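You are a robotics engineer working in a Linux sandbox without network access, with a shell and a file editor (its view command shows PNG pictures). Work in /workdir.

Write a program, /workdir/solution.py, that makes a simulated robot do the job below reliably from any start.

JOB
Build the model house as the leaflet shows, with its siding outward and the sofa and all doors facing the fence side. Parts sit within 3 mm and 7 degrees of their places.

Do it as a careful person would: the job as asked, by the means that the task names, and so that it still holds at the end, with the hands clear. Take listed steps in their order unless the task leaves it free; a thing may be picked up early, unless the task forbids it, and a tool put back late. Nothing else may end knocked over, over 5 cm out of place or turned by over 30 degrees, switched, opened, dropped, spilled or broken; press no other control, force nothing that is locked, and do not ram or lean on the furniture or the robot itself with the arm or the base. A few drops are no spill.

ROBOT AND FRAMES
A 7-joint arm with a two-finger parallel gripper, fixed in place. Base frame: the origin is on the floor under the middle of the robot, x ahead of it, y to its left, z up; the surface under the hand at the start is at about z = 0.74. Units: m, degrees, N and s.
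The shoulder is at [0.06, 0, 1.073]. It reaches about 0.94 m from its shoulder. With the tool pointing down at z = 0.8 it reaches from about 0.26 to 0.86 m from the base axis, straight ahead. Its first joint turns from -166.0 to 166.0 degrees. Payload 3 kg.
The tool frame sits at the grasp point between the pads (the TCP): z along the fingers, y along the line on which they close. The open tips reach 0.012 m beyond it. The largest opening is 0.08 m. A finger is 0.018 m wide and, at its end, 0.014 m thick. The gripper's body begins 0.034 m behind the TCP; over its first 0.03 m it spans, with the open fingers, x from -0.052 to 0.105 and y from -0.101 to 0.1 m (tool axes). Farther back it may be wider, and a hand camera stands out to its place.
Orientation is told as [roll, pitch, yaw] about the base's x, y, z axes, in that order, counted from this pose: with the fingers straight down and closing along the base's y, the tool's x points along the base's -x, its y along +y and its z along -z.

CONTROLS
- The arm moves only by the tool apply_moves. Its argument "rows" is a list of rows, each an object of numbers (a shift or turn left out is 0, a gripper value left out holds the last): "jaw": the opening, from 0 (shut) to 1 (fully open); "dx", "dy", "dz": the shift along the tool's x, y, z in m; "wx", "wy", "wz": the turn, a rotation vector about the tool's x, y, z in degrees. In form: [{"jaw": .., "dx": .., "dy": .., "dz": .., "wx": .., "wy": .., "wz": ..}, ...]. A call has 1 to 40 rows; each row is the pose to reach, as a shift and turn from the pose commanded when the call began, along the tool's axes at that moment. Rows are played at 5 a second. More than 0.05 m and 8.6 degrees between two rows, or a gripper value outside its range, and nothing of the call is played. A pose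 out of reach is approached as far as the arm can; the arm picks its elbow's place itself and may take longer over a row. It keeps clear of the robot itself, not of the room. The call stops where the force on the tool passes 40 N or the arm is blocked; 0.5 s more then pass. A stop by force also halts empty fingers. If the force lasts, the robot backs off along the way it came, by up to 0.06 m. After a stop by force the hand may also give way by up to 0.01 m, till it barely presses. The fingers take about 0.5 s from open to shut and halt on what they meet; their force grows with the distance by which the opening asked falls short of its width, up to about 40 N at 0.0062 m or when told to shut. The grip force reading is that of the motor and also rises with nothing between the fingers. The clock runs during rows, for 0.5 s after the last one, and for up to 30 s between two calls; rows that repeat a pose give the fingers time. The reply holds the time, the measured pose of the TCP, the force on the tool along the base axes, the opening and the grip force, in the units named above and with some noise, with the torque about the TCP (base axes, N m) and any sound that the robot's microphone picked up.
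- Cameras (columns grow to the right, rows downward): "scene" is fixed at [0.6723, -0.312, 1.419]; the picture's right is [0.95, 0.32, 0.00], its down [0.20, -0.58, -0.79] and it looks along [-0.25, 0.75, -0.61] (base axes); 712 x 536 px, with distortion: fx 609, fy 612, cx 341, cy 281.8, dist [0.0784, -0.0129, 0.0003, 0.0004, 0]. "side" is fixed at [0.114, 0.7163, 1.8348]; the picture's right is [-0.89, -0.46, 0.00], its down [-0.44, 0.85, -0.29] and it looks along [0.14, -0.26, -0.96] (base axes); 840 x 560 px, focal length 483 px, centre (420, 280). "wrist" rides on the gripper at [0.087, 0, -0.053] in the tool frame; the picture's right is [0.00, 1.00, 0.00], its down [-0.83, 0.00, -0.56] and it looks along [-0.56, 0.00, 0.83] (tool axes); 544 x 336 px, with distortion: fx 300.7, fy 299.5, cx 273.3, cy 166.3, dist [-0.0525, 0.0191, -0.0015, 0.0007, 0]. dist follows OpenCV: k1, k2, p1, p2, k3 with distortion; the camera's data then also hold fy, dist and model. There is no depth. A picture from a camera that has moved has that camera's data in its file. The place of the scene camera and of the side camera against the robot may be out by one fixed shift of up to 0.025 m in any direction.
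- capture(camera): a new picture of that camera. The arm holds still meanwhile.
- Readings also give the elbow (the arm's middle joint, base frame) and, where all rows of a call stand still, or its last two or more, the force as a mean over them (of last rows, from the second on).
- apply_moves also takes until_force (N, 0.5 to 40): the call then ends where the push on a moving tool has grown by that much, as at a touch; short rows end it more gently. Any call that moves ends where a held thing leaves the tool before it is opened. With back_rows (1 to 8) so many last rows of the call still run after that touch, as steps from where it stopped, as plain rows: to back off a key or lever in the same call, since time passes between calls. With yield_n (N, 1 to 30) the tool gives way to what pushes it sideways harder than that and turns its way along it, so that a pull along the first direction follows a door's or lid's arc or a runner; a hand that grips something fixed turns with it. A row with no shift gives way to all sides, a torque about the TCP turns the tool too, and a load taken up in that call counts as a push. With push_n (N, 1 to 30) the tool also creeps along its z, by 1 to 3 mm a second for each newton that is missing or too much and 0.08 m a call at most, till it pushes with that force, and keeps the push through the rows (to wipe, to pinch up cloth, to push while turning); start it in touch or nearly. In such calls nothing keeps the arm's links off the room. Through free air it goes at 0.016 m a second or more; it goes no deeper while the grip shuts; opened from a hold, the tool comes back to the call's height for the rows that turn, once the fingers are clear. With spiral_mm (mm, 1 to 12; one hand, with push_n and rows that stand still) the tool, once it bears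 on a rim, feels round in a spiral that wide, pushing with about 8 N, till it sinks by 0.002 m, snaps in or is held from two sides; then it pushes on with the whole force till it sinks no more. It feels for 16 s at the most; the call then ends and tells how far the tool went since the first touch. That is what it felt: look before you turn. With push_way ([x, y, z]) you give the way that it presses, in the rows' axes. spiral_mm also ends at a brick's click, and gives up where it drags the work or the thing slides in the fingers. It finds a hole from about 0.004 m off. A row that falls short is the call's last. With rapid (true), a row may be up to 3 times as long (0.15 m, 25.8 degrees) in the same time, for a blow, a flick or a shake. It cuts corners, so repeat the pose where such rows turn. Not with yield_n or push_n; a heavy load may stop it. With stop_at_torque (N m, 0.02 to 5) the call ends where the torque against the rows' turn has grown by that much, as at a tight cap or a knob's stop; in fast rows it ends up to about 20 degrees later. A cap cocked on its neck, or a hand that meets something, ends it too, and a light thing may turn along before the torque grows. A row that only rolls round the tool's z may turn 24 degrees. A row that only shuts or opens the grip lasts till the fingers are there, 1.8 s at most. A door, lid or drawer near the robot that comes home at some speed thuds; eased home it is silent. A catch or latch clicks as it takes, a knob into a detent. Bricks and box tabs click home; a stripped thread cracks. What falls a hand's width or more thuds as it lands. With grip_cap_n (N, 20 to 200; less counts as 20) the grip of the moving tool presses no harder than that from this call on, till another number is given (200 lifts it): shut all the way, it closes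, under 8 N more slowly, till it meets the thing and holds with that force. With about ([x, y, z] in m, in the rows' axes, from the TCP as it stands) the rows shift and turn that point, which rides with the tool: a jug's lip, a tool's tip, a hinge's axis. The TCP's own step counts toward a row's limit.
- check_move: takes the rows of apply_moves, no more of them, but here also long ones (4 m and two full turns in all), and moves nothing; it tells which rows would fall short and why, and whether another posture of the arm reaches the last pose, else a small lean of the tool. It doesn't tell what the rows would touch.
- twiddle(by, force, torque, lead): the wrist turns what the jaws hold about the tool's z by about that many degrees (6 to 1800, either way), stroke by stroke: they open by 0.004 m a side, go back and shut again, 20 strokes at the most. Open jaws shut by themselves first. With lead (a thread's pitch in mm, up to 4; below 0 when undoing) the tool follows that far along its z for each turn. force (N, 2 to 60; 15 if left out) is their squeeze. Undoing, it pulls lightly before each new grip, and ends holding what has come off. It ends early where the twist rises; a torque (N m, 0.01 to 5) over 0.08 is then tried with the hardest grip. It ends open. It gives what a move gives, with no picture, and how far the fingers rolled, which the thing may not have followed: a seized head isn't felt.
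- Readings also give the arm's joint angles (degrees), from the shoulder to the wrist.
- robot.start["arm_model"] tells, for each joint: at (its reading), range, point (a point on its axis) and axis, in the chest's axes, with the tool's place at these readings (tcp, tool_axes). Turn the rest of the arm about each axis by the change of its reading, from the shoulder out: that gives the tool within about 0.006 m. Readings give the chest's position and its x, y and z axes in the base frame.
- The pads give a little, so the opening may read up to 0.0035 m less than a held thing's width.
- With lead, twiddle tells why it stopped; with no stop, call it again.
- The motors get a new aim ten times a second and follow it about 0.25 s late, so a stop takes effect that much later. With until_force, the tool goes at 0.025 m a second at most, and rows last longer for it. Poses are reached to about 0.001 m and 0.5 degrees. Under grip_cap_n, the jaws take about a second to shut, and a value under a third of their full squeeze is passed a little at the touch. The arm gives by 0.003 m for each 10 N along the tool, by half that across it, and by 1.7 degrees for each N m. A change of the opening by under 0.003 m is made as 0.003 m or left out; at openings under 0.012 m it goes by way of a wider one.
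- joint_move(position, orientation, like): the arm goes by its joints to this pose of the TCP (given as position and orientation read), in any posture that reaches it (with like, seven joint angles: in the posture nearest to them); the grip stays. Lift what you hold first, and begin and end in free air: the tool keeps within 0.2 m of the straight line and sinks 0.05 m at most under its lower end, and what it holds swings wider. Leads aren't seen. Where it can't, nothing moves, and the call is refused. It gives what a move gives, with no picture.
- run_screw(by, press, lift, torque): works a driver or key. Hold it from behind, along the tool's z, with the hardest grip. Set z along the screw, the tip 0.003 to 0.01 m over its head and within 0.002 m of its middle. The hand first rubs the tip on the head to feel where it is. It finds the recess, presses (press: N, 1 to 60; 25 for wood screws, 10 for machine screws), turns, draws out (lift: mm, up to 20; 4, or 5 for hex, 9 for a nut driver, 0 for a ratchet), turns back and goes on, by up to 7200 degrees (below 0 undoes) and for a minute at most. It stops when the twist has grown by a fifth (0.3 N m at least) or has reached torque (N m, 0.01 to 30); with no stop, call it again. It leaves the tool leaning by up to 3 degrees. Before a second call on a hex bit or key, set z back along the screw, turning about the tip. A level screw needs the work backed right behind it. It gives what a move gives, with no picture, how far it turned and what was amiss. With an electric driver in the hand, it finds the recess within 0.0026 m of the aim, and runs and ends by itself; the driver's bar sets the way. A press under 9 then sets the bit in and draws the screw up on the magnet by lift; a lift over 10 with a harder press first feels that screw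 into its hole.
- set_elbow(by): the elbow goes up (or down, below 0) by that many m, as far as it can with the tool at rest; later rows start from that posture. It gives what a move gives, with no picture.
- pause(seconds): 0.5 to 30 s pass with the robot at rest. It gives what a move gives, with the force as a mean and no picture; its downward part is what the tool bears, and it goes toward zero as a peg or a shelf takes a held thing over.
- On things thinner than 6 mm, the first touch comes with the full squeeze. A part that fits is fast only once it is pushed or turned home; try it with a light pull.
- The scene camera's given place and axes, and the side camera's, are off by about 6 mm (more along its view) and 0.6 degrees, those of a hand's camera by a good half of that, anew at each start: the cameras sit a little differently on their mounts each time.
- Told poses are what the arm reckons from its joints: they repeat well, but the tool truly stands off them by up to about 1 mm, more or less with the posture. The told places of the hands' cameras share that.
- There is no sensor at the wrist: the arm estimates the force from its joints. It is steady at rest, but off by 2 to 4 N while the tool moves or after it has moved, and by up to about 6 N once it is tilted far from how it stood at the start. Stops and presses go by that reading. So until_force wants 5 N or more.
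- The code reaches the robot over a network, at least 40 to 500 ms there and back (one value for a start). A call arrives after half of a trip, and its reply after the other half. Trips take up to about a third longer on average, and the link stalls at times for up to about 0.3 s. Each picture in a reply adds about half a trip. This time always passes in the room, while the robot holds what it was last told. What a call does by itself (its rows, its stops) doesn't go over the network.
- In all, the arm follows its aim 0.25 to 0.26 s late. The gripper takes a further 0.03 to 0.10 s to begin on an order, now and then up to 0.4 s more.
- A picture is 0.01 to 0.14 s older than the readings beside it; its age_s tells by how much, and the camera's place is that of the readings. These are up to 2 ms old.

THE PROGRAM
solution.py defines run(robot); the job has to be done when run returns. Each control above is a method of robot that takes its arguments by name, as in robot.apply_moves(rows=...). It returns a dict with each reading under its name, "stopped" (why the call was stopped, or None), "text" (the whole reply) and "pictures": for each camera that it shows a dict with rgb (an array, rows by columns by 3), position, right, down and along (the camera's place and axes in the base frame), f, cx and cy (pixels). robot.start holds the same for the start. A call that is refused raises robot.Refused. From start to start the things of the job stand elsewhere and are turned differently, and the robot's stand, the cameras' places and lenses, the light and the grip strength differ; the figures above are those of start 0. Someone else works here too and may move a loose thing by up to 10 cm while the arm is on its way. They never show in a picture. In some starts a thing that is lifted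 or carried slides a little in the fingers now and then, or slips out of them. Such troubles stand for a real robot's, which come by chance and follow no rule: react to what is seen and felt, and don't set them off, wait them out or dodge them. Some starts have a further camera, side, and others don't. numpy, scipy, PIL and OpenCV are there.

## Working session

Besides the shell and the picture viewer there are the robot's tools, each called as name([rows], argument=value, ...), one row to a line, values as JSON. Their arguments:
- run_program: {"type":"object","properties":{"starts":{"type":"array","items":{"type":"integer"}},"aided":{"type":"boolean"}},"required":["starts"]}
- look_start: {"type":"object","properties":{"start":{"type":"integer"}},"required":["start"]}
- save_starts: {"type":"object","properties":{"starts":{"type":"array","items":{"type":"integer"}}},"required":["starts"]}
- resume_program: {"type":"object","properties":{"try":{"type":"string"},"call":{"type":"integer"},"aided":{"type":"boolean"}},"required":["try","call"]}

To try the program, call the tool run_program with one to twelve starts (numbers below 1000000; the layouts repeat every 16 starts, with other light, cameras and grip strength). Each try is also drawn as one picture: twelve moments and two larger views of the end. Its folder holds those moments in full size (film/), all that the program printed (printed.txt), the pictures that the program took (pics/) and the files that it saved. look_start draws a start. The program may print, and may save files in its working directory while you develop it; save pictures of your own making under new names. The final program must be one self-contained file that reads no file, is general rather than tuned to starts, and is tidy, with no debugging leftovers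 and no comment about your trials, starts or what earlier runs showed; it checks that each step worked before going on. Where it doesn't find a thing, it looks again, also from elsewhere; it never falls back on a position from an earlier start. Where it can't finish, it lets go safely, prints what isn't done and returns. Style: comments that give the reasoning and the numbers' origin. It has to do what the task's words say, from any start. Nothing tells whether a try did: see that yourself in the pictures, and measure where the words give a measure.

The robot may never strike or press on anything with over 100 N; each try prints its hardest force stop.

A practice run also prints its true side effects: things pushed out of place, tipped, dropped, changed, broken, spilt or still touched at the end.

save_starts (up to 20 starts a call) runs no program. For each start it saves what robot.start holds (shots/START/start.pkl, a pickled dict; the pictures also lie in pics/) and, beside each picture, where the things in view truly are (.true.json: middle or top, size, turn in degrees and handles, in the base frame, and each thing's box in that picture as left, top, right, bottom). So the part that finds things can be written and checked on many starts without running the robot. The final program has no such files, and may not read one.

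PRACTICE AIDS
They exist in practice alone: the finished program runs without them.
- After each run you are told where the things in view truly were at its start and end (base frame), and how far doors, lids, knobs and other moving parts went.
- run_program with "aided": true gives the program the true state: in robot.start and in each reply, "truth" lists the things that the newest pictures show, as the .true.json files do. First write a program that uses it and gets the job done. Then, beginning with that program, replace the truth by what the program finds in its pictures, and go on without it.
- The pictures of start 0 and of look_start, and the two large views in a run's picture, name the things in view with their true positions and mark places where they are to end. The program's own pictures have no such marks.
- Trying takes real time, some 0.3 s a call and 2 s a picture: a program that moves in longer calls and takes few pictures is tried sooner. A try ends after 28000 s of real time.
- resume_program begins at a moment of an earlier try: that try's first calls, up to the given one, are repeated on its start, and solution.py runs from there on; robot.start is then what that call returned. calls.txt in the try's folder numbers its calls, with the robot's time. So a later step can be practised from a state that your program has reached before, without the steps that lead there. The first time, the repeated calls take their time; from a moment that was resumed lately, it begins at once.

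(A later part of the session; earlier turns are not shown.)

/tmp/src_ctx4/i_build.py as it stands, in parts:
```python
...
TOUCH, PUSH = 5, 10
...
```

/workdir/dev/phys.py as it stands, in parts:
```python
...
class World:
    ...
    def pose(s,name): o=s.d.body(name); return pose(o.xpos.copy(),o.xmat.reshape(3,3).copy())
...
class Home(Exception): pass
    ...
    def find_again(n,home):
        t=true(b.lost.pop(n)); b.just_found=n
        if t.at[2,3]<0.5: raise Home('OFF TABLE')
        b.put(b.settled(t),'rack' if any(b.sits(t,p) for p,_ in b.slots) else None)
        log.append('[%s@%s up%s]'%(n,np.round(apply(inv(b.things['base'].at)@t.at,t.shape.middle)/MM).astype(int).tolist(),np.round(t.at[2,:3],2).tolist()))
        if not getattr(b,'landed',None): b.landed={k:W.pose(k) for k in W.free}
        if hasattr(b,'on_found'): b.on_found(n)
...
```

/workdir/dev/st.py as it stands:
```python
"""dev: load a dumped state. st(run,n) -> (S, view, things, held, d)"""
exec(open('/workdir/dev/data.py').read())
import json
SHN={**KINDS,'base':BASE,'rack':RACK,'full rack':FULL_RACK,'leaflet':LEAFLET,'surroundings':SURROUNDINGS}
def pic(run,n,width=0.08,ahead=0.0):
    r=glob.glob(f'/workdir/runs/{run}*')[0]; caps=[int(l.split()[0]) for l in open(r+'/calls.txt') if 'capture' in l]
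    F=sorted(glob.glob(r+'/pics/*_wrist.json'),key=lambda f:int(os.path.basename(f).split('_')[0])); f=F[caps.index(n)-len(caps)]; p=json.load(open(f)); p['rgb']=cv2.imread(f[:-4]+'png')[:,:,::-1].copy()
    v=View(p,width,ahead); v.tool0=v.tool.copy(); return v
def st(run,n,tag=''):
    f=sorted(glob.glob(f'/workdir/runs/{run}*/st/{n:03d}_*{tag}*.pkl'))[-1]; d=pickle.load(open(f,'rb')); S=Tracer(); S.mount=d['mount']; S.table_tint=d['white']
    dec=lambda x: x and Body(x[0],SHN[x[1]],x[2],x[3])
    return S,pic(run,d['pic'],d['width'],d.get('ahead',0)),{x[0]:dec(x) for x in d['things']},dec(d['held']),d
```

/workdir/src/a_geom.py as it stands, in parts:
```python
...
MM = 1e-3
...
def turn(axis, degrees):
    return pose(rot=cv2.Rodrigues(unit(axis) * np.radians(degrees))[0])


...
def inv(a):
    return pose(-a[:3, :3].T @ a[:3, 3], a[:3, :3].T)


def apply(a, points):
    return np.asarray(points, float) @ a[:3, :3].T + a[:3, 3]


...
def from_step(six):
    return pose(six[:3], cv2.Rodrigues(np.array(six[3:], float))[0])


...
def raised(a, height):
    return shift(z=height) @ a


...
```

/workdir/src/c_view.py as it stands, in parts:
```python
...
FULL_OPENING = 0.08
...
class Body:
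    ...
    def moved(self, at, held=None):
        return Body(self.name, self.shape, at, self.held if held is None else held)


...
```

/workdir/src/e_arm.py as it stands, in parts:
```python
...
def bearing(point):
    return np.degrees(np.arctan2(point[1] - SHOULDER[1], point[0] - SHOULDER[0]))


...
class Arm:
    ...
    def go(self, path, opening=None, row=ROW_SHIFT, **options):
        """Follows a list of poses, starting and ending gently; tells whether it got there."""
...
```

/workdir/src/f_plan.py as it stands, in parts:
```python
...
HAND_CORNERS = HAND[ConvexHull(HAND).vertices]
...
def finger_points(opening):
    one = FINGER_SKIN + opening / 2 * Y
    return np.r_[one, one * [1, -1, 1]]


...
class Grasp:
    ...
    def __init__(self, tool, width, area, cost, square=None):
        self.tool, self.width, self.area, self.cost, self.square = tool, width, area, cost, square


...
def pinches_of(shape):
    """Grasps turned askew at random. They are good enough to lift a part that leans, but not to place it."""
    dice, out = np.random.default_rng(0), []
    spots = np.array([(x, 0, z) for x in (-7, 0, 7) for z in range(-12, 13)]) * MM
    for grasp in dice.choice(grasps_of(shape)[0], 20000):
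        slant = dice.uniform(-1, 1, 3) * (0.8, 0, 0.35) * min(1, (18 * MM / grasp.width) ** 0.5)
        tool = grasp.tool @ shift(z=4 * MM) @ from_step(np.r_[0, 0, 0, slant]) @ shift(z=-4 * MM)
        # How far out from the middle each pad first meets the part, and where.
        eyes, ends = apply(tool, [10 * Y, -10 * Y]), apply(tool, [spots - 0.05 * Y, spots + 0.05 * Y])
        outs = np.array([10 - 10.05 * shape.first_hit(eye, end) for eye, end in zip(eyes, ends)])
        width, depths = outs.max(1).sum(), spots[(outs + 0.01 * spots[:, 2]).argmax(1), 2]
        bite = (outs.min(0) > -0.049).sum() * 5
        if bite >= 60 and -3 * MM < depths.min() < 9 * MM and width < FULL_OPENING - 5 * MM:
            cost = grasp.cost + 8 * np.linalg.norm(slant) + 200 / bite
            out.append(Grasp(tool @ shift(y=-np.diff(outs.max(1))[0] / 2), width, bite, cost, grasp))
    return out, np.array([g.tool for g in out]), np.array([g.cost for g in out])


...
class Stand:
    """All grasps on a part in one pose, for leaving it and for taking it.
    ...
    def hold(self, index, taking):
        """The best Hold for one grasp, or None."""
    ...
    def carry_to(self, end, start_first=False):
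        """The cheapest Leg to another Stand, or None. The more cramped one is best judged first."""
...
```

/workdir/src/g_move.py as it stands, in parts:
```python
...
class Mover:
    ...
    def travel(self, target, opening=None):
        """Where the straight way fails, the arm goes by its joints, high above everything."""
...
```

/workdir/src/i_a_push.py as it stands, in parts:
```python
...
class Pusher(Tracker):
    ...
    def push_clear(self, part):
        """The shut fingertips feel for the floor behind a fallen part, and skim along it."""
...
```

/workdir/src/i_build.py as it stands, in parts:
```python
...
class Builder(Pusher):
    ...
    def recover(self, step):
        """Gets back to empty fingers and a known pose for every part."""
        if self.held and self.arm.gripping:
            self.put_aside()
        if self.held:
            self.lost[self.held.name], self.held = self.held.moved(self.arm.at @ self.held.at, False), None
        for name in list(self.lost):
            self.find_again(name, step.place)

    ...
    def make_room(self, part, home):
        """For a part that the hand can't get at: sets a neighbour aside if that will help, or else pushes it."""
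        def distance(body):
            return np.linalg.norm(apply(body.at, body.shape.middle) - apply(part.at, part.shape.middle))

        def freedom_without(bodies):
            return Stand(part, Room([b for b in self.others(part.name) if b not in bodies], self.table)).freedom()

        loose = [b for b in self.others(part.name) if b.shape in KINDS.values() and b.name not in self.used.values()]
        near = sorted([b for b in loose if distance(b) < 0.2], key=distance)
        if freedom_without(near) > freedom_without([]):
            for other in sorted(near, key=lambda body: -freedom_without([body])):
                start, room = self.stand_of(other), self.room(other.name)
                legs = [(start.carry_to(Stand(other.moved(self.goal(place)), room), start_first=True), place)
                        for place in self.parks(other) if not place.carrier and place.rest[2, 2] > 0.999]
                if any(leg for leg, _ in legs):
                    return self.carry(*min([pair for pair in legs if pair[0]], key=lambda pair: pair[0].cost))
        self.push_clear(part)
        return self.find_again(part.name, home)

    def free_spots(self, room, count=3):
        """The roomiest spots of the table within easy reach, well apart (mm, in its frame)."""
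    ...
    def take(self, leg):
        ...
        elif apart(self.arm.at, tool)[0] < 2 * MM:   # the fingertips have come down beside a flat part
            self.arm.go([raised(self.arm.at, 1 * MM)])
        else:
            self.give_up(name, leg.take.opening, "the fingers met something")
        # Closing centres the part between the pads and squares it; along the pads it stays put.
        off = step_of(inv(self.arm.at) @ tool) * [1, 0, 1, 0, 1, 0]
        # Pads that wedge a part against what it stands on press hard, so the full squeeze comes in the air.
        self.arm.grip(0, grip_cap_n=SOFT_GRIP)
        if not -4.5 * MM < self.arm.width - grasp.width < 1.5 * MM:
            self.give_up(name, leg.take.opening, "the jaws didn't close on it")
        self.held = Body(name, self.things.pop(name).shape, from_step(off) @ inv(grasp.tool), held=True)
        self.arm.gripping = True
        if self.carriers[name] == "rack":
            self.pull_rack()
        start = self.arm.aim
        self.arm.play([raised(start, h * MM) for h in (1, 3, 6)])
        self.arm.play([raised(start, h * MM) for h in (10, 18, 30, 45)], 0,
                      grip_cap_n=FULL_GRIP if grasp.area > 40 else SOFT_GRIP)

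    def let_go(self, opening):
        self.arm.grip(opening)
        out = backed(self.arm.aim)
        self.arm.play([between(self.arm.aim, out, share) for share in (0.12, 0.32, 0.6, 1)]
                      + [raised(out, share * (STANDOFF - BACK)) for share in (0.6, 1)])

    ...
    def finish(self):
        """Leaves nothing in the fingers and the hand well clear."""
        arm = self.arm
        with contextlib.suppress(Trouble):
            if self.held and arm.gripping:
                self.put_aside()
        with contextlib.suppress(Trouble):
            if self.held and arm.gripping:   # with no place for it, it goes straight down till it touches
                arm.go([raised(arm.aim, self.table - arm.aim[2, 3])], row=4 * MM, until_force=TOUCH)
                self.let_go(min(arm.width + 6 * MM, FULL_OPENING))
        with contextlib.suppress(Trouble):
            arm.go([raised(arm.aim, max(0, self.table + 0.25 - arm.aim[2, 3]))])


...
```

```bash
cd /workdir && cat src/b_kit.py
```

```text
# ---------------------------------------------------------------- the kit
# All sizes are in mm, measured once on close pictures of the parts. A part's frame has z up,
# its origin in the middle of the face it rests on when built in, and its front (siding, door,
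# seat) toward -y. The base's origin is the middle of its lawn, with the fence side toward -y.

HOUSE_X, HOUSE_Y = -75.0, 35.0
WALL_HIGH, TAB_DEEP = 62.0, 8.0


def above(z):
    return lambda a, b: max(a[2], b[2]) > z + 0.01


def on_front(s, y, cx, wide, z0, z1, paint=None):
    """A painted rectangle on a face that looks toward -y."""
    s.loop(np.array([(cx - wide / 2, y, z0), (cx + wide / 2, y, z0),
                     (cx + wide / 2, y, z1), (cx - wide / 2, y, z1)]), -Y)
    if paint:
        s.spots([(cx + i * wide, y, z0 + k * (z1 - z0))
                 for i in (-0.25, 0, 0.25) for k in (0.25, 0.5, 0.75)], -Y, paint)


def lawn_map():
    """The base's paints every 5 mm: fine enough to tell a fallen wall from the wooden floors."""
    points = np.array(list(itertools.product(range(-165, 166, 5), range(-105, 106, 5), (0, -10))), float)
    paints = np.where(points[:, 2] < 0, "wood", "green")
    for paint, middle, size, is_round in [
            ("grey", (HOUSE_X, -59), (16, 92), False), ("grey", (40, -47), (44, 116), False),
            ("grey", (124, 52), 64, True), ("wood", (124, 52), 51, True),
            ("wood", (HOUSE_X, HOUSE_Y), (133, 96), False),
            ("wood", (40, 45), (49, 67), False), ("wood", (124, -45), (23, 29), False)]:
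        paints[np.linalg.norm((points[:, :2] - middle) / size, 2 if is_round else np.inf, axis=1) <= 0.5] = paint
    return points * MM, paints


def make_base():
    s = Shape().solid(box(330, 210, (-20, 0)), edges=lambda a, b: min(a[2], b[2]) > -1)
    hx, hy = HOUSE_X, HOUSE_Y
    for opening in [(hx, hy - 45, 95.8, 6.7), (hx, hy + 45, 95.8, 6.7),
                    (hx - 63, hy, 6.7, 72.8), (hx + 63, hy, 6.7, 72.8),
                    (-122, -88, 51.2, 5.7), (-28, -88, 51.2, 5.7),
                    (40, 45, 49.2, 67.2), (124, -45, 23.2, 29.2), (-93, 43, 45.2, 21.2)]:
        s.loop(rect(*opening, 0), Z)
    for ring in [(124, 52, 51.2), (124, 52, 64.3), (-41, 49, 19.2)]:
        s.loop(circle(*ring, 0, 48), Z)
    for x, y in ((hx - 8, -14), (hx + 8, -14), (18, 11), (62, 11)):   # path and driveway
        s.line((x, -105, 0), (x, y, 0), Z)
    s.spots([(x, y, 0) for x in (-155, -110, -40, 5, 80, 155) for y in (-70, -40)], Z, "green")
    s.spots([(x, y, 0) for x in (-155, 5, 80) for y in (10, 50, 95)], Z, "green")
    s.spots([(x, y, 0) for x in (-120, -95, -70, -45) for y in (10, 68)], Z, "wood")
    s.spots([(40, y, 0) for y in (-85, -55, -25, -5)], Z, "grey")
    s.spots([(40, 30, 0), (40, 60, 0), (124, 52, 0), (124, -45, 0)], Z, "wood")   # the recesses' floors
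    s.finish().paint_map = lawn_map()
    return s


def make_table():
    """Its origin is the middle of its top, with the robot toward -y."""
    s = Shape().solid(box(1200, 700, (-25, 0)), bevel=2, edges=lambda a, b: min(a[2], b[2]) > -1)
    s.spots([(x, -330, 0) for x in range(-550, 551, 100)], Z, "table")
    s.spots([(x, y, 0) for x in (-580, 580) for y in range(-300, 100, 100)], Z, "table")
    return s.finish()


def make_surroundings():
    """In the table's frame: the wall with its brochure rack, the water cooler and the dispenser."""
    s = Shape()
    for x, y in (((-900, 900), (290, 500)), ((-900, -620), (-150, 290)), ((650, 900), (150, 290))):
        s.solid(box(x, y, (0, 1000)), edges=False)
    return s.finish()


RACK_WALL_SLOTS = [(0, y) for y in (-67.5, -22.5, 22.5, 67.5)]
RACK_FENCE_SLOTS = [(x, 135.5) for x in (-45, 45)]


def make_rack(loaded=False):
    """Its origin lies on its top, midway between the two middle wall slots."""
    s = Shape().solid(box(176, (-89, 157), (-18, 0)), edges=above(-18))
    s.spots([(x, y, 0) for x in (-80, -68, 68, 80) for y in range(-80, 100, 30)], Z, "slate")
    s.spots([(x, y, 0) for x in (-70, -25, 25, 70) for y in (110, 150)], Z, "slate")
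    for x, y in () if loaded else RACK_FENCE_SLOTS:
        s.loop(rect(x, y, 51.2, 5.7, 0), Z)
    for (_, y), side in itertools.product(() if loaded else RACK_WALL_SLOTS, (-3.35, 3.35)):
        s.line((-36, y + side, 0), (36, y + side, 0), Z)
    for _, y in RACK_WALL_SLOTS if loaded else ():
        s.solid(box(96, (y - 3, y + 3), (0, WALL_HIGH)), edges=lambda a, b: a[0] != b[0] and a[2] > 0)
        s.spots([(x, y, WALL_HIGH) for x in range(-42, 43, 12)], Z, "wood")
    return s.finish()


def make_leaflet():
    """A board that leans back from its foot, with all the room under it counted as solid."""
    lean = turn(X, 60)
    face = apply(lean, rect(0, 155, 424, 310, 0)) + 2 * Z
    s = Shape().solid(np.r_[face, face * [1, 1, 0], rect(0, 90, 424, 180, 0)], edges=False)
    s.loop(face, lean[:3, 2])
    s.loop(apply(lean, rect(102, 45.5, 108, 69, 0)) + 2 * Z, lean[:3, 2])   # the view from above
    printed = {"green": [(60, 27), (90, 27), (132, 20), (150, 40), (-62, 38), (-85, 22)],
               "red": [(60, 48), (60, 68), (90, 48), (90, 68), (-120, 72), (-105, 68)],
               "paper": [(x, y) for x in (-185, -25, 25, 185) for y in (25, 60)]}
    for paint, places in printed.items():
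        s.spots(apply(lean, [(x, y, 0) for x, y in places]) + 2 * Z, lean[:3, 2], paint)
    return s.finish()


def make_wall(long, windows, door=False, peg=False):
    s = Shape().solid(box(long, 6, (0, WALL_HIGH)))
    s.solid(box(long - 24, 6, (-TAB_DEEP, 0)), edges=False)
    for x in windows:
        on_front(s, -3, x, 22.5, 22.5, 47.5, "glass")
    if door:
        on_front(s, -3, 0, 19, 0, 45, "door")
    if peg:
        s.solid(drum(5, WALL_HIGH, WALL_HIGH + 7.5, 12), edges=False)
    along = np.linspace(-long / 2 + 5, long / 2 - 5, 9)
    s.spots([(x, -3, z) for x in along for z in (52, 57)], -Y, "yellow")
    s.spots([(x, -3, z) for x in along[[0, 1, 2, 6, 7, 8]] for z in (8, 15)], -Y, "yellow")
    s.spots([(x, 3, z) for x in along for z in (15, 35, 55)], Y, "wood")
    s.spots([(x, 0, WALL_HIGH) for x in along], Z, "wood")
    for side in (-1, 1):
        s.spots([(side * long / 2, 0, z) for z in (10, 25, 40, 55)], side * X, "wood")
    return s.finish()


def make_fence():
    s = Shape().solid(box(76, 4.5, (0, 5)), "white", bevel=0.4)
    for x in range(-35, 36, 10):
        s.solid(box((x - 3, x + 3), 4.5, (5, 28)), "white", bevel=0.6, edges=above(5), step=8)
    s.solid(box(70, 3, (16, 20)), edges=False)
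    s.solid(box(50, 4.5, (-TAB_DEEP, 0)), edges=False)
    return s.finish()


def make_sofa():
    s = Shape().solid(box(44, 20, (0, 14)), "blue", bevel=2,
                      edges=lambda a, b: min(a[2], b[2]) < 1 or max(a[1], b[1]) < 0)
    s.solid(box(43.6, (4, 10), (14, 26)), "blue", bevel=2, edges=above(14))
    for x in ((-21.8, -17), (17, 21.8)):
        s.solid(box(x, (-10, 4), (14, 20)), "blue", bevel=1.5,
                edges=lambda a, b: max(a[2], b[2]) > 15 and min(a[1], b[1]) < 0)
    return s.finish()


def make_heater():
    s = Shape().solid(np.r_[drum(18, 0, 39), circle(0, 0, 16.5, 41), circle(0, 0, 13, 42)], edges=False)
    for a, b in zip(circle(0, 0, 18, 0), np.roll(circle(0, 0, 18, 0), 1, axis=0)):
        out = unit(a + b)
        s.line(a, b, out, -Z, bevel=1, rim_only=True)
        s.line(a + 42 * Z, b + 42 * Z, out, Z, bevel=3.5, rim_only=True)
        s.line(a + Z, a + 39 * Z, out, apply(turn(Z, 360 / 32), out), rim_only=True)
    for z in (10, 20, 30):
        for p in circle(0, 0, 18, z, 8):
            s.spots(p, unit(p * [1, 1, 0]), "steel")
    s.spots(circle(0, 0, 11, 42, 6), Z, "steel")
    return s.solid(drum(6, 42, 47, 16), edges=above(42)).finish()


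def make_attic():
    s = Shape().solid(box(140, 100, (0, 8)), "wood", step=12)
    s.solid(box(50, 12, (8, 26)), "wood", bevel=0.8, step=8)
    for x in (-63, 63):
        s.loop(circle(x, 0, 6.6, 8, 16), Z)
    return s.finish()


ROOF_RIDGE, ROOF_EAVE = 44.0, 1.3
CHIMNEY_X = 52.0


def make_house_roof():
    def slope(y):
        return ROOF_RIDGE - abs(y) * (ROOF_RIDGE - ROOF_EAVE) / 56

    ends = [(x, y, slope(y)) for x in (-75, 75) for y in (-56, 0, 56)]
    s = Shape().solid(np.r_[rect(0, 0, 150, 112, 0), ends], "red", step=12,
                      edges=lambda a, b: a[1] != 0 or b[1] != 0)
    s.solid(box((-43, 27), 12, (slope(6), 56)), "red", bevel=1.2, edges=above(slope(6)), step=8)
    half = 7.6
    for side in (-1, 1):
        normal = (0, side * (ROOF_RIDGE - ROOF_EAVE), 56)
        rim = [(CHIMNEY_X + i * half, side * j * half, slope(j * half))
               for i, j in ((-1, 0), (-1, 1), (1, 1), (1, 0))]
        for a, b in zip(rim, rim[1:]):
            s.line(a, b, normal)
    return s.finish()


def make_chimney():
    s = Shape().solid(box(14, 14, (0, 39)), "brick", bevel=0.5, edges=lambda a, b: min(a[2], b[2]) < 1)
    return s.solid(box(17, 17, (39, 43)), "dark", bevel=0.5).finish()


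def make_garage():
    s = Shape().solid(box(48, 66, (0, 44)))
    s.loop(rect(0, 0, 38, 56, 44), Z)
    on_front(s, -33, 0, 38, 4, 36, "grey")
    for side in (-1, 1):
        s.spots([(side * 24, y, z) for y in (-24, -8, 8, 24) for z in (10, 22, 34)], side * X, "yellow")
        s.spots([(side * 21.5, y, 44) for y in (-24, -8, 8, 24)], Z, "yellow")
        s.spots([(x, side * 30.5, 44) for x in (-15, 0, 15)], Z, "yellow")
        s.spots([(side * 22, -33, 10), (side * 22, -33, 28), (side * 10, -33, 41)], -Y, "yellow")
    s.spots([(x, 33, z) for x in (-10, 0, 10) for z in (12, 20, 28)], Y, "yellow")
    # Only the shade of its hollow tells its top from its bottom.
    s.spots([(x, y, 44) for x in (-15, 0, 15) for y in (-24, -8, 8, 24)], Z, "shade")
    s.spots([(x, y, 0) for x in (-15, 0, 15) for y in (-24, -8, 8, 24)], -Z, "yellow")
    return s.finish()


def make_garage_roof():
    s = Shape().solid(box(54, 72, (0, 9)), "dark", bevel=0.5, step=10)
    s.loop(rect(0, 0, 37, 55, -8), -Z)
    s.spots([(x, y, -8) for x in range(-14, 15, 7) for y in range(-24, 25, 8)], -Z, "wood")
    return s.solid(box(37, 55, (-8, 0)), edges=False).finish()


def make_pool():
    s = Shape().solid(drum(50, 0, 20, 48))
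    s.loop(circle(0, 0, 45, 20, 48), Z)
    s.spots(np.r_[circle(0, 0, 34, 20, 12), circle(0, 0, 16, 20, 6)], Z, "water")
    s.spots(circle(0, 0, 34, 0, 6), -Z, "white")
    for p in circle(0, 0, 50, 10, 8):
        s.spots(p, unit(p * [1, 1, 0]), "white")
    return s.finish()


def make_doghouse():
    ridge = [(0, -14, 30), (0, 14, 30)]
    s = Shape().solid(np.r_[box(22, 28, (0, 20)), ridge], bevel=0.6)
    arch = [(5.2 * np.cos(a), -14, 12.3 + 5.2 * np.sin(a)) for a in np.linspace(0, np.pi, 6)]
    s.loop(np.array([(5.2, -14, 4.5), *arch, (-5.2, -14, 4.5)]), -Y)
    s.spots([(x, -14, z) for x in (-2.5, 0, 2.5) for z in (7.5, 10.5, 13.5)], -Y, "hole")
    s.spots([(0, -14, 1.5), (0, -14, 22), (-8, -14, 6), (8, -14, 6), (-8, -14, 15), (8, -14, 15)], -Y, "orange")
    s.spots([(x, 14, z) for x in (-2.5, 0, 2.5) for z in (7.5, 10.5, 13.5)], Y, "orange")
    s.spots([(x, y, 0) for x in (-6, 6) for y in (-9, 0, 9)], -Z, "orange")
    for side in (-1, 1):
        s.spots([(side * 11, y, z) for y in (-9, 0, 9) for z in (6, 14)], side * X, "orange")
        s.spots([(side * x, y, 30 - x * 10 / 11) for x in (3, 7) for y in (-9, 0, 9)],
                unit((side * 10, 0, 11)), "orange")
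    return s.finish()


def make_finger(side):
    """In the tool's axes, with its pad's face at y = 0."""
    s, mirror = Shape(), np.array([1, side, 1])
    s.solid(box(18, (0, 14.6), (-5, 12)) * mirror, edges=False)
    s.solid(np.r_[box(18, (9, 16), (-5, -4)), box(21, (17, 27), (-34, -19))] * mirror, edges=False)
    s.line(mirror * (9, 9.35, -3), mirror * (9, 9.35, 7), X)      # dark pad against white finger
    s.line(mirror * (9, 1, 10.15), mirror * (9, 8, 10.15), X)     # the pad's tip, rounded off
    s.line(mirror * (7, 8.55, -5.1), mirror * (-7, 8.55, -5.1), -Z)   # the pad's back
    s.halo = 2 * MM
    return s.finish()


def kind(shape, paints, period, grips=()):
    """Tells a shape what a search for it and a grasp on it have to know.

    paints: what to look for; period: the turn about z after which it is the same (0: round);
    grips: boxes with the axes along which the jaws may close on them.
    """
    shape.paints, shape.period, shape.grips = paints, period, grips
    shape.likes = [turn(Z, a) for a in np.arange(0, 360, period or 15)]
    return shape


def wall_kind(long, windows, **features):
    return kind(make_wall(long, windows, **features), ("yellow", "wood"), 360,
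                [(box(long, 6, (0, WALL_HIGH)), "y"), (box(long - 24, 6, (-TAB_DEEP, WALL_HIGH)), "z")])


BASE = kind(make_base(), ("green",), 360)
RACK, FULL_RACK = kind(make_rack(), ("slate",), 360), kind(make_rack(loaded=True), ("slate",), 360)
TABLE_TOP = kind(make_table(), ("table",), 360)
LEAFLET, SURROUNDINGS = make_leaflet(), make_surroundings()
LOOSE = {   # the large and plain ones first: each one found narrows the search for the rest
    "house roof": kind(make_house_roof(), ("red",), 360, [(box((-43, 27), 12, (40, 56)), "y")]),
    "attic floor": kind(make_attic(), ("wood",), 180, [(box(50, 12, (8, 26)), "xy")]),
    "garage": kind(make_garage(), ("yellow",), 360, [(box(48, 66, (0, 44)), "xy")]),
    "garage roof": kind(make_garage_roof(), ("dark",), 180, [(box(54, 72, (0, 9)), "xy")]),
    "pool": kind(make_pool(), ("water",), 0, [(box(6, 50, (0, 20)), "y")]),
    "sofa": kind(make_sofa(), ("blue",), 360, [(box(44, 20, (0, 19)), "x"), (box(44, 20, (0, 17)), "y")]),
    "doghouse": kind(make_doghouse(), ("orange",), 360, [(box(22, 28, (0, 20)), "x"), (box(20, 28, (0, 24)), "y")]),
    "chimney": kind(make_chimney(), ("brick", "dark"), 90,
                    [(box(17, 17, (39, 43)), "y"), (box(14, 14, (0, 39)), "y"), (box(14, 14, (0, 43)), "z")]),
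    "heater": kind(make_heater(), ("steel",), 0, [(box(6, 18, (0, 39)), "y"), (box(6, 6, (0, 47)), "z")]),
}
WALLS = {"end wall": wall_kind(96, [0], peg=True), "door wall": wall_kind(119, [-37, 37], door=True),
         "window wall": wall_kind(119, [-37, 0, 37])}
FENCE = kind(make_fence(), ("white",), 180, [(box(76, 4.5, (0, 28)), "xy"), (box(50, 4.5, (-TAB_DEEP, 28)), "z")])
KINDS = {**LOOSE, **WALLS, "fence": FENCE}


class Place:
    """Where a part is to go (mm, degrees), in the frame of what carries it.

    entry: how far above its place the part is when it starts to fit in.
    lead_in: the way down to there, as (shift along the part, height, tilt).
    rest: the pose in which it is let go at that spot, the one it settles in, and how unwelcome
    that is as a stop on the way.
    """

    def __init__(self, carrier, at, entry, lead_in=(), rest=(np.eye(4), np.eye(4), 1.5)):
        self.carrier, self.entry = carrier, entry * MM
        self.rest, self.settled, self.cost = rest
        self.seat = max(2 * MM, 0.3 * self.entry) if entry else 12 * MM   # from here it drops home by itself
        self.at = flat(*np.multiply(at[:3], MM), at[3])
        self.lead_in = [shift(x * MM, 0, z * MM) @ turn(Y, tilt)
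                        for x, z, tilt in [*(lead_in or [(0, entry + 12, 0)]), (0, entry + 3, 0)]]


class Step:
    def __init__(self, name, part, *place):
        self.name, self.shape, self.place = name, KINDS[part], Place(*place)


# A long wall has only 0.5 mm a side between the end walls, but these can lean outward a little.
# So one corner dips in first and pushes its end wall aside, which makes room for the other.
BETWEEN_WALLS = [(-2.5, WALL_HIGH + 14, 4), (-2.5, WALL_HIGH, 4), (2, WALL_HIGH, 4), (2, WALL_HIGH - 5, 0),
                 (0, WALL_HIGH - 9, 0)]

# The leaflet's steps 2 to 8. Within a step the lower part comes first, to leave the hand room.
STEPS = [
    Step("sofa", "sofa", "base", (-93, 43, -5, 0), 5),
    Step("heater", "heater", "base", (-41, 49, -7, 0), 7),
    Step("left wall", "end wall", "base", (HOUSE_X - 63, HOUSE_Y, 0, -90), TAB_DEEP),
    Step("right wall", "end wall", "base", (HOUSE_X + 63, HOUSE_Y, 0, 90), TAB_DEEP),
    Step("door wall", "door wall", "base", (HOUSE_X, HOUSE_Y - 45, 0, 0), TAB_DEEP, BETWEEN_WALLS),
    Step("window wall", "window wall", "base", (HOUSE_X, HOUSE_Y + 45, 0, 180), TAB_DEEP, BETWEEN_WALLS),
    Step("garage", "garage", "base", (40, 45, -5, 0), 5),
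    Step("attic floor", "attic floor", "base", (HOUSE_X, HOUSE_Y, WALL_HIGH, 0), 7.5),
    Step("garage roof", "garage roof", "garage", (0, 0, 44, 0), 8),
    Step("house roof", "house roof", "attic floor", (0, 0, 8, 0), 18),
    Step("pool", "pool", "base", (124, 52, -5, 0), 5),
    Step("doghouse", "doghouse", "base", (124, -45, -5, 0), 5),
    Step("chimney", "chimney", "house roof", (CHIMNEY_X, 0, 26, 0), 18),
    Step("right fence", "fence", "base", (-28, -88, 0, 0), TAB_DEEP),
    Step("left fence", "fence", "base", (-122, -88, 0, 0), TAB_DEEP),
]
```

```bash
cd /workdir && cat dev/slips.py | head -30; PYTHONPATH=. python dev/slips.py 2>&1 | tail -40; cat dev/x_drop.py; cat dev/landstat.py
```

```text
import glob,re,sys
for f in sorted(glob.glob('/workdir/runs/0[2-9]*/log.txt')):
    if f.split('/')[3]<(sys.argv[1] if len(sys.argv)>1 else '020'): continue
    L=open(f).read().split('\n'); takes=0; out=[]; last=''
    for i,l in enumerate(L):
        if 'TAKE' in l: takes+=1; last=re.search(r'TAKE (.*?) c\d.* (w\d+ a\d+)',l).groups()
        if 'PRINT' in l and 'slipped' in l and 'TEST DROP' not in L[i-1]:
            nxt=[x for x in L[i:i+40] if ' trace ' in x][:2]
            out.append('%s(%s)#%d %s'%(*last,takes,re.search(r'\[[^\]]*\] up \[[^\]]*\]',nxt[-1][20:]).group(0) if nxt else ''))
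    print(f.split('/')[3],'takes',takes,'slips',len(out)); [print('     ',o) for o in out]
      wall 1(w6 a256)#6 [-0.037  0.604  0.785] up [0. 0. 1.]
020_start24 takes 8 slips 0
020_start25 takes 16 slips 0
020_start26 takes 9 slips 0
020_start27 takes 1 slips 0
021_start17 takes 0 slips 0
022_start28 takes 17 slips 0
022_start29 takes 13 slips 0
022_start31 takes 17 slips 0
022_start34 takes 16 slips 0
022_start41 takes 0 slips 0
024_start196 takes 16 slips 0
024_start199 takes 17 slips 0
024_start200 takes 18 slips 0
024_start201 takes 17 slips 0
024_start205 takes 16 slips 0
025_start205 takes 2 slips 0
026_start205 takes 0 slips 0
027_start208 takes 16 slips 0
027_start209 takes 16 slips 0
027_start210 takes 16 slips 0
027_start211 takes 18 slips 0
027_start213 takes 17 slips 0
027_start214 takes 18 slips 3
      wall 1(w6 a256)#5 [0.404 0.615 0.793] up [-0.  0.  1.]
      garage roof(w72 a144)#10 [ 0.527 -0.171  0.748] up [-0.05  0.03 -1.  ]
      doghouse(w28 a256)#18 [0.81  0.009 0.754] up [ 0.    1.   -0.01]
028_start218 takes 34 slips 2
      garage(w66 a256)#14 [ 0.615 -0.343  0.761] up [-0. -0.  1.]
      garage(w66 a256)#16 [ 0.502 -0.129  0.762] up [0. 0. 1.]
028_start219 takes 33 slips 0
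028_start220 takes 38 slips 7
      garage(w66 a256)#11 [0.359 0.344 0.761] up [0. 0. 1.]
      garage roof(w72 a160)#21 [0.567 0.097 0.747] up [0.01 0.01 1.  ]
      garage roof(w72 a160)#22 [0.372 0.48  0.769] up [0.01 0.01 1.  ]
      doghouse(w28 a256)#27 [0.692 0.398 0.753] up [ 0.02  1.   -0.02]
      doghouse(w22 a225)#28 [0.674 0.463 0.75 ] up [ 0.67  0.   -0.74]
      doghouse(w28 a256)#31 [0.404 0.384 0.754] up [-0. -0.  1.]
      fence 1(w76 a70)#38 [0.123 0.565 0.77 ] up [0. 0. 1.]
028_start222 takes 19 slips 0
# dev experiment: lets each part go once, somewhere on its carry, to exercise the recovery
_dice = np.random.default_rng(int(abs(hash(float(time.time())) + os.getpid()) % 1e6)); _dropped = set()
_travel = Mover.travel
def _dropping_travel(s, target, opening=None):
    if not s.held or s.held.name in _dropped or not _DROP(s.held.name): return _travel(s, target, opening)
    _dropped.add(s.held.name); path = s.way_to(target, None, CLEAR)
    if not path: return _travel(s, target, opening)
    play = s.arm.play; share = _dice.uniform(0, 1.1)
    def cut(poses, opening=None, **o):
        k = min(int(share * len(poses)), len(poses) - 1); start = s.arm.aim; poses = poses[:k + 2]
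        rows = [dict(zip(("dx", "dy", "dz", "wx", "wy", "wz"), map(float, np.r_[q[:3], np.degrees(q[3:])]))) for q in (step_of(inv(start) @ p) for p in poses)]
        for r in rows[k:]: r['jaw'] = min(1.0, (s.arm.width + 0.012) / 0.08)
        s.arm.note(s.arm.robot.apply_moves(rows=rows)); s.arm.aim = poses[-1] if not s.arm.stopped else s.arm.at; s.arm.gripping = False
        L('TEST DROP', s.held.name, 'share %.2f' % share, np.round(apply(s.arm.at @ s.held.at, s.held.shape.middle), 3)); s.arm.play = play
        raise Trouble('it slipped out of the fingers')
    s.arm.play = cut; s.arm.go(path)
Mover.travel = _dropping_travel
_DROP = lambda name, memo={}: memo.setdefault(name, _dice.uniform() < 0.55)
FARTHEST = 0.795
_insist0 = Builder.insist
def _go_on(s, step):
    try: return _insist0(s, step)
    except (Trouble, KeyError) as t:
        L('GAVE UP', step.name, t); _dump(s, 'gaveup')
        if s.held: s.finish(); s.held = None
        s.lost.clear(); return 1
Builder.insist = _go_on
import sys; A=sys.argv[1:]; sys.argv=['x']; __name__='m'
exec(open('/workdir/dev/phys.py').read())
import collections
C=all_cases(); G=collections.defaultdict(list)
for k,c in C.items():
    if A and not any(a in c['step'] for a in A): continue
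    at=c['poses'][c['name']]; a=np.degrees(np.arccos(min(1,abs(at[2,1]))))
    G['off' if at[2,3]<0.5 else 'flat' if a<2 else '2-12' if a<12 else '12-25' if a<25 else '25-50' if a<50 else '50-85' if a<85 else 'upright'].append(k)
for g,v in G.items(): print(g,len(v),*(v if g!='upright' else []))
```

```bash
cd /workdir && cat dev/why.py | head -30; cat dev/replay.py | head -60; (OMP_NUM_THREADS=1 nohup python dev/phys.py land 100 122 sofa heater garage attic roof pool doghouse chimney fence > /tmp/land1.txt 2>&1 &) ; (OMP_NUM_THREADS=1 nohup python dev/phys.py land 122 144 sofa heater garage attic roof pool doghouse chimney fence > /tmp/land2.txt 2>&1 &)
```

```text
"""why(b, name): which tests kill the grasps on a part"""
exec(open('/workdir/dev/replay.py').read())
import collections
def why(b,name):
    part=b.things[name]; room=b.room(name); S=Stand(part,room); C=collections.Counter(); best={}
    ks,idx=np.nonzero(np.isfinite(S.bounds)); print('grasps',S.bounds.size,'pass cheap',len(ks))
    sel=np.random.default_rng(0).permutation(len(ks))[:1500]
    for k,i in zip(ks[sel],idx[sel]):
        g=S.grasps[i]; tool=part.at@part.shape.likes[k]@g.tool; pts=finger_points(float(np.clip(g.width+4*MM,12.5*MM,FULL_OPENING)))
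        fg=room.gap(apply(tool,pts),0.02); hg=room.hand_gap(tool,*reach_for(tool)[1:],0.02)
        who=min(b.others(name),key=lambda o:Room([o],0).hand_gap(tool,*reach_for(tool)[1:],0.05)).name if hg<4*MM else ''
        whof=min(b.others(name),key=lambda o:Room([o],0).gap(apply(tool,pts),0.05)).name if fg<1*MM else ''
        key=('fingers:'+whof if whof else 'hand:'+who if who else 'ok' if S.judge(k,i,True) else 'own'); C[key]+=1
        best[key]=max(best.get(key,-9),round((fg if whof else hg)/MM,1))
    print(dict(C),best)
def plan_view(b,out='/tmp/a.png',res=0.002):
    im=np.full((400,650,3),255,np.uint8); T=inv(b.top.at); px=lambda P:np.c_[325+apply(T,P)[:,0]/res,190-apply(T,P)[:,1]/res].astype(np.int32)
    for o in [b.top,*b.things.values()]:
        for c in o.shape.corners: cv2.polylines(im,[cv2.convexHull(px(apply(o.at,c)))],True,(0,0,0),1)
    cv2.circle(im,tuple(px([SHOULDER])[0]),8,(0,0,255),-1); return im
"""dev: offline survey from a run's recorded pictures"""
exec(open('/workdir/dev/st.py').read())
for _m in sorted(glob.glob('/workdir/src/[g-z]_*.py')): exec(compile(open(_m).read(),_m,'exec'),globals())
def all_views(run):
    r=glob.glob(f'/workdir/runs/{run}*')[0]; return [pic(run,int(l.split()[0])) for l in open(r+'/calls.txt') if 'capture' in l]
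class Fake:
    class Refused(Exception): pass
    def __init__(s,run):
        k=int(run.split('start')[1])%16; s.start=pickle.load(open(f'/workdir/shots/{k}/start.pkl','rb')); s.start.setdefault('stopped',None)
def offline(run,n=None,tag=''):
    """a Builder in the dumped state n of a run"""
    b=Builder(Fake(run))
    if n is not None:
        f=sorted(glob.glob(f'/workdir/runs/{run}*/st/{n:03d}_*{tag}*.pkl'))[0]; d=pickle.load(open(f,'rb')); dec=lambda x: x and Body(x[0],SHN[x[1]],x[2],x[3])
        b.things={x[0]:dec(x) for x in d['things']}; b.carriers=d['carriers']; b.held=dec(d['held']); b.sight.mount=d['mount']; b.sight.table_tint=d['white']
        b.table=d['table']; b.used=b.built={'base':'base','rack':'rack',**d['built']}; b.arm.aim=d['aim']; b.arm.at=d['at']; b.arm.width=d['width']; b.arm.skew=d['skew']; b.unknown=TALLEST['loose part']; b.views=[]; b.d=d
        b.top=Body('table',TABLE_TOP,d['top'] if 'top' in d else b.things['leaflet'].at@shift(0,-0.09)); b.put(Body('surroundings',SURROUNDINGS,b.top.at))
    return b
def replay(run):
    b=Builder(Fake(run)); V=all_views(run); b.V=V
    b.look_at=lambda *a: V.pop(0) if V else None
    return b
def mosaic(b,views,frame,xr=(-0.8,0.8),yr=(-0.75,0.4),res=0.003):
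    xs,ys=np.meshgrid(np.arange(*xr,res),np.arange(yr[1],yr[0],-res)); P=apply(frame,np.c_[xs.ravel(),ys.ravel(),0*xs.ravel()]); P[:,2]=b.table
    out=np.zeros((len(P),3)); best=np.full(len(P),9.)
    for v in views:
        q=apply(inv(v.tool@b.sight.mount),P); uv,ok=v.pixels(q); ok&=uv[:,1]<FINGER_ROW; dist=np.linalg.norm(q,axis=1); ok&=dist<best
        out[ok]=sample(v.rgb,uv[ok]); best[ok]=dist[ok]
    im=np.ascontiguousarray((255*(out.reshape(xs.shape+(3,))[:,:,::-1]/255)**0.75).astype(np.uint8))
    px=lambda p:(np.c_[(apply(inv(frame),p)[:,0]-xr[0])/res,(yr[1]-apply(inv(frame),p)[:,1])/res]).astype(np.int32)
    return im,px
def fake_slots(b):
    b.slots=[(Place('rack',(*s,0,y),8),l*MM) for s,l in zip(RACK_FENCE_SLOTS+RACK_WALL_SLOTS,(76,76,119,96,96,119)) for y in (0,180)]
def find_state(run,tag): return int(os.path.basename(sorted(glob.glob(f'/workdir/runs/{run}/st/*{tag}*.pkl'))[0])[:3])
def leg_text(b,r):
    if not r: return 'NO WAY'
    c,leg,place=r; g=leg.grasp; T=[a@h.like@g.tool for a,h in ((leg.start.at,leg.take),(b.goal(place),Stand(leg.start.moved(b.goal(place)),b.room(leg.start.name)).hold(leg.index,False)))]
    return 'total %.1f leg %.1f w%.0f a%d at %s lean %.0f/%.0f -> %s %s up %s'%(c,leg.cost,g.width/MM,g.area,np.round(g.tool[:3,3]/MM),*[np.degrees(np.arccos(-t[2,2]*0.99999))*(1 if t[2,0]>0 else -1) for t in T],place.carrier,np.round(place.at[:2,3]/MM),np.round(place.rest[2,:3],1))
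```

```bash
cd /workdir && cat dev/pv.py; cat dev/hooks.py | head -90
```

```text
"""pv.py cols case ... : sketches of bench landings -> /tmp/a.png"""
import sys; _A=sys.argv[1:]; sys.argv=['x']; _N=__name__; __name__='m'
exec(open('/workdir/dev/phys.py').read())
def sketch(bodies,centre,yaw,name,size=290,span=0.17,dip=55,hand=None,text=''):
    cam=inv(pose(centre)@turn(Z,yaw)@turn(X,-90-dip)); im=np.full((size,size,3),235,np.uint8); zb=np.full((size,size),9.0); k=size/2/span
    items=[(apply(o.at,c),(0,200,255) if o.name==name else (90,170,90) if o.name=='base' else (130,130,130) if o.name=='rack' else (250,250,250) if o.name=='leaflet' else (200,160,130)) for o in bodies if o.name!='surroundings' for c in o.shape.corners]
    if hand:
        t,w=hand; items+=[(apply(t,c*MM),(80,80,220)) for c in(np.r_[box(36,202,(-35,-34)),box(64,206,(-60,-55))],box((72,106),40,(-75,-36)))]+[(apply(t@f.at,c),(40,40,160)) for f in fingers(w) for c in f.shape.corners]
    yy,xx=np.indices((size,size))
    for P,col in items:
        Q=apply(cam,P); h=ConvexHull(Q)
        for tri,eq in zip(h.simplices,h.equations):
            if eq[2]>-1e-3: continue
            m=np.zeros((size,size),np.uint8); cv2.fillConvexPoly(m,np.round((Q[tri,:2]*k+size/2)*16).astype(np.int32),1,shift=4); m=m>0
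            z=-(eq[0]*(xx[m]-size/2)/k+eq[1]*(yy[m]-size/2)/k+eq[3])/eq[2]; z=np.clip(z,Q[tri,2].min(),Q[tri,2].max()); up=z<zb[m]; idx=(yy[m][up],xx[m][up]); zb[idx]=z[up]; im[idx]=np.array(col)*(0.45+0.55*max(0,eq[:3]@unit((0.35,-0.6,-0.7))))
    cv2.putText(im,text,(3,14),0,0.45,(0,0,200),1); return im
def case_sketch(k,c,**o):
    b,run,step,rng=state(c['seed'],c['kinds']); B=[x.moved(c['poses'].get(x.name,x.at)) for x in b.things.values()]; p=[x for x in B if x.name==c['name']][0]
    return sketch(B,apply(p.at,p.shape.middle),yaw_of(b.things['base'].at)+15,p.name,text='%s %.0f'%(k,np.degrees(np.arccos(min(1,abs(p.at[2,1]))))),**o)
def film(b,name,count=12,t0=0,t1=1,yaw=15,**o):
    F=b.W.film; F=F[int(t0*len(F)):int(t1*len(F))]; B={**b.lost,**b.things,**({b.held.name:b.held} if b.held else {})}; out=[]
    for i in np.linspace(0,len(F)-1,count).astype(int):
        t,w,P=F[i]; out.append(sketch([x.moved(P.get(n,x.at)) for n,x in B.items()],F[0][2][name][:3,3]+0.02*Z,yaw_of(B['base'].at)+yaw,name,hand=(t,w),text=str(i),**o))
    return out
if _N=='__main__':
    C=all_cases(); tile([case_sketch(k,C[k],size=240) for k in _A[1:]],int(_A[0]))
_wrap(Surveyor, 'candidates', after=lambda s, r, c, v, name, *a: L('cand', name, [_F(f) for f in r]))
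_wrap(Surveyor, 'confirm', after=lambda s, r, c, v, f: L('  confirm', f.body.name, r is not None))
_wrap(Surveyor, 'calibrate', after=lambda s, r, c: L('calibrated', fmt(inv(TOLD_MOUNT) @ s.sight.mount), 'table %.4f' % s.table, _vs_truth(s.things['base'], s)))
_wrap(Surveyor, 'survey', after=lambda s, r, c: (L('surveyed', [(_sn(b.shape), round(wrap(yaw_of(b.at) - yaw_of(s.things['rack'].at)))) for b in s.things.values() if 'wall' in b.name]), _dump(s, 'survey')))
_wrap(Arm, 'jump', before=lambda s, *a: L('GO ROUND'))
def _lean(t): return np.degrees(np.arccos(-t[2, 2] * 0.99999)) * (1 if t[2, 0] > 0 else -1)
def _leg(s, leg):
    g = leg.grasp; t = leg.start.at @ leg.take.like @ g.tool
    L('TAKE', leg.start.name, 'c%.1f w%.0f a%d at %s lean %.0f j7 %.0f up %s' % (leg.cost, g.width / MM, g.area, np.round(g.tool[:3, 3] / MM), _lean(t), reach_for(t)[0][6], np.round(leg.start.at[2, :3], 2)))
_wrap(Builder, 'take', before=_leg, after=lambda s, r, c, leg: L('  taken w %.1f off %s' % (s.arm.width / MM, fmt(s.held.at @ leg.grasp.tool))))
def _sd(s, place):
    h = s.hold_at(place)
    if h and place.carrier in (None, 'rack') or h and abs(_lean(s.goal(place) @ h.like @ s.leg.grasp.tool)) > 5: L('  TO', place.carrier, np.round(place.at[:2, 3] / MM), 'up', np.round(place.rest[2, :3], 2), 'lean %.0f' % _lean(s.goal(place) @ h.like @ s.leg.grasp.tool))
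_wrap(Builder, 'set_down', before=_sd)
_wrap(Builder, 'do', before=lambda s, step: _dump(s, 'do_' + step.name.replace(' ', '_')))
_wrap(Tracker, 'see_part', after=lambda s, r, c, v, n: (L('  see_part', _F(r), fmt(inv(s.things[n].at) @ r.body.at), _vs_truth(r.body, s)), _dump(s, 'part')))
_wrap(Tracker, 'see_stand', before=lambda s, v, n: (s.things[n], _S['n']), after=lambda s, r, c, v, n: L('  see_stand' if c[1] == _S['n'] else '  STAND SOUGHT', n, _F(s.sight.judge(v, s.things[n], s.others(n))), fmt(inv(c[0].at) @ s.things[n].at)))
_wrap(Finder, 'locate', after=lambda s, r, c, *a, **k: _S.setdefault('found', []).append(r[0]))
def _seen(s, r, c, v, n, p):
    f = max(_S['found'], key=lambda f: f.merit + LEAD / 2 * s.sits(f.body, p))
    L('  PLACED' if r else '  NOT PLACED', n, _F(f), fmt(inv(s.things[n].at) @ f.body.at), _vs_truth(f.body, s)); len(v) <= 2 and _dump(s, 'placed')
_wrap(Tracker, 'seen_at', before=lambda *a: _S.update(found=[]), after=_seen)
def _after_go(s, r, c, path, opening=None, row=0, **o):
    if o.get('until_force'): L('  push%d' % o['until_force'], 'ok' if r else 'STOP', 'at-end %s F %s' % (np.round((s.at[:3, 3] - path[-1][:3, 3]) * 1000, 1), s.force))
_wrap(Arm, 'go', after=_after_go)
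_wrap(Tracker, 'see_held', before=lambda s, v, blocked: s.held, after=lambda s, r, c, v, blocked: (L('  see_held', _F(s.sight.judge([v], s.held, s.others(c.name))), fmt(s.held.at @ inv(c.at)), 'MOVED' if np.abs(apply(s.held.at, c.shape.hull) - apply(c.at, c.shape.hull)).max() > 0.002 else '', _vs_truth(s.held.moved(s.arm.at @ s.held.at), s)), _dump(s, 'held')))
_wrap(Arm, 'feel_down', before=lambda s, *a: s.at, after=lambda s, r, c, *a: L('  SPIRAL', np.round((s.at - c)[:3, 3] * 1000, 1), fmt(inv(c) @ s.at)))
_wrap(Surveyor, 'fences_on', after=lambda s, r, c, *a: L('  fences_on', [_F(f) for f in r]))
_wrap(Surveyor, 'walls_on', after=lambda s, r, c, *a: L('  walls_on', [_F(f) for f in r]))
_wrap(Arm, 'look', after=lambda s, r, c: setattr(r, 'n', _S['n']))
def _traced(sight, r, c, views, body, others, ground, hints, entry):
    b = _S['b']; L('  trace', body.name, _F(r), np.round(apply(r.body.at, body.shape.middle), 3), 'up', np.round(r.body.at[2, :3], 2), _vs_truth(r.body, b))
    _dump(b, 'trace', views=[(v.n, v.opening) for v in views], old=(body.name, _sn(body.shape), body.at), corner=ground.corner, span=len(ground.low) * CELL / 2, hints=hints, entry=entry, result=r.body.at)
_wrap(Tracer, 'trace', after=_traced)
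_wrap(Builder, '__init__', after=lambda s, r, c, robot: _S.update(b=s))
_wrap(Builder, 'finish', after=lambda s, r, c: (L('DONE', len(s.done), 'MB', __import__('resource').getrusage(0).ru_maxrss // 1024), _dump(s, 'end')))
_print = print
def print(*a, **k):
    if 'file' not in k: L('PRINT', *a)
    _print(*a, **k)
_wrap(Pusher, 'pull_rack', before=lambda s: s.things['rack'].at, after=lambda s, r, c: np.abs(c - s.things['rack'].at).max() > 0 and L('PULLED', np.round((s.things['rack'].at - c)[:3, 3] / MM)))
_wrap(Builder, 'make_room', before=lambda s, part, home: (L('MAKE ROOM', part.name), _dump(s, 'room')))
_wrap(Pusher, 'plan_push', after=lambda s, r, c, part: (L('PUSH', part.name, 'by', np.round((r[1] - r[0])[:3, 3] / MM), 'stance', np.round(stance(r[0]))), _dump(s, 'push')))
```

```bash
cd /workdir && cp -r src bak/src_029a && cat > /tmp/e1.py <<'EOF'
from dev.ed import *
f='src/f_plan.py'
sub(f,'''        self.tool, self.width, self.area, self.cost, self.square = tool, width, area, cost, square
''','''        self.tool, self.width, self.area, self.cost, self.square = tool, width, area, cost, square or self
''')
sub(f,'''        if bite >= 60 and -3 * MM < depths.min() < 9 * MM and width < FULL_OPENING - 5 * MM:''',
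'''        if bite >= 60 and -3 * MM < depths.min() < 9 * MM and grasp.width - MM < width < FULL_OPENING - 5 * MM:''')
f='src/i_build.py'
sub(f,'''        self.push_clear(part)
        return self.find_again(part.name, home)
''','''        if not self.lift_out(part):
            self.push_clear(part)
        return self.find_again(part.name, home)

    def lift_out(self, part):
        """Pinches a part anyhow and lays it down where there is room; tells whether there was a pinch."""
        room, middle = self.room(part.name), apply(part.at, part.shape.middle)
        spot = apply(self.top.at, next(self.free_spots(room)) * MM) + (part.shape.radius + 0.05) * Z
        if np.linalg.norm((spot - middle)[:2]) < 0.05:
            return False
        start, ends = Stand(part, room, choice=pinches_of), []
        for yaw in bearing(spot) - bearing(middle) + np.array([0, 60, -60]):
            end = Stand(part.moved(pose(spot) @ turn(Z, yaw) @ pose(-middle) @ part.at), room, choice=pinches_of)
            leg = start.carry_to(end, start_first=True)
            if leg:
                self.leg, self.target = leg, None
                self.take(leg)
                self.travel(end.body.at @ end.hold(leg.index, False).like @ leg.grasp.tool)
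                self.lay_down()
                return True
        return False

    def lay_down(self):
        """Lowers what is in the fingers till it touches, or the hand nearly does, and lets go."""
        arm, opening = self.arm, min(self.arm.width + 0.02, FULL_OPENING)
        lowest = apply(arm.aim, np.r_[HAND_CORNERS, finger_points(opening)])[:, 2].min()
        arm.go([raised(arm.aim, self.table + 5 * MM - lowest)], row=4 * MM, until_force=TOUCH)
        self.write_off()
        self.let_go(opening)

    def write_off(self):
        self.lost[self.held.name], self.held = self.held.moved(self.arm.at @ self.held.at, False), None
''')
sub(f,'''        if self.held:
            self.lost[self.held.name], self.held = self.held.moved(self.arm.at @ self.held.at, False), None
''','''        if self.held:
            self.write_off()
''')
sub(f,'''        if not -4.5 * MM < self.arm.width - grasp.width < 1.5 * MM:''','''        if not grasp.square.width - 4.5 * MM < self.arm.width < grasp.width + 1.5 * MM:''')
sub(f,'''from_step(off) @ inv(grasp.tool), held=True)''','''from_step(off) @ inv(grasp.square.tool), held=True)''')
sub(f,'''            if self.held and arm.gripping:   # with no place for it, it goes straight down till it touches
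                arm.go([raised(arm.aim, self.table - arm.aim[2, 3])], row=4 * MM, until_force=TOUCH)
                self.let_go(min(arm.width + 6 * MM, FULL_OPENING))
''','''            if self.held and arm.gripping:
                self.lay_down()
''')
EOF
PYTHONPATH=. python /tmp/e1.py; ls dev/land | wc -l; cat /tmp/land1.txt /tmp/land2.txt | tail
```

```text
24
```

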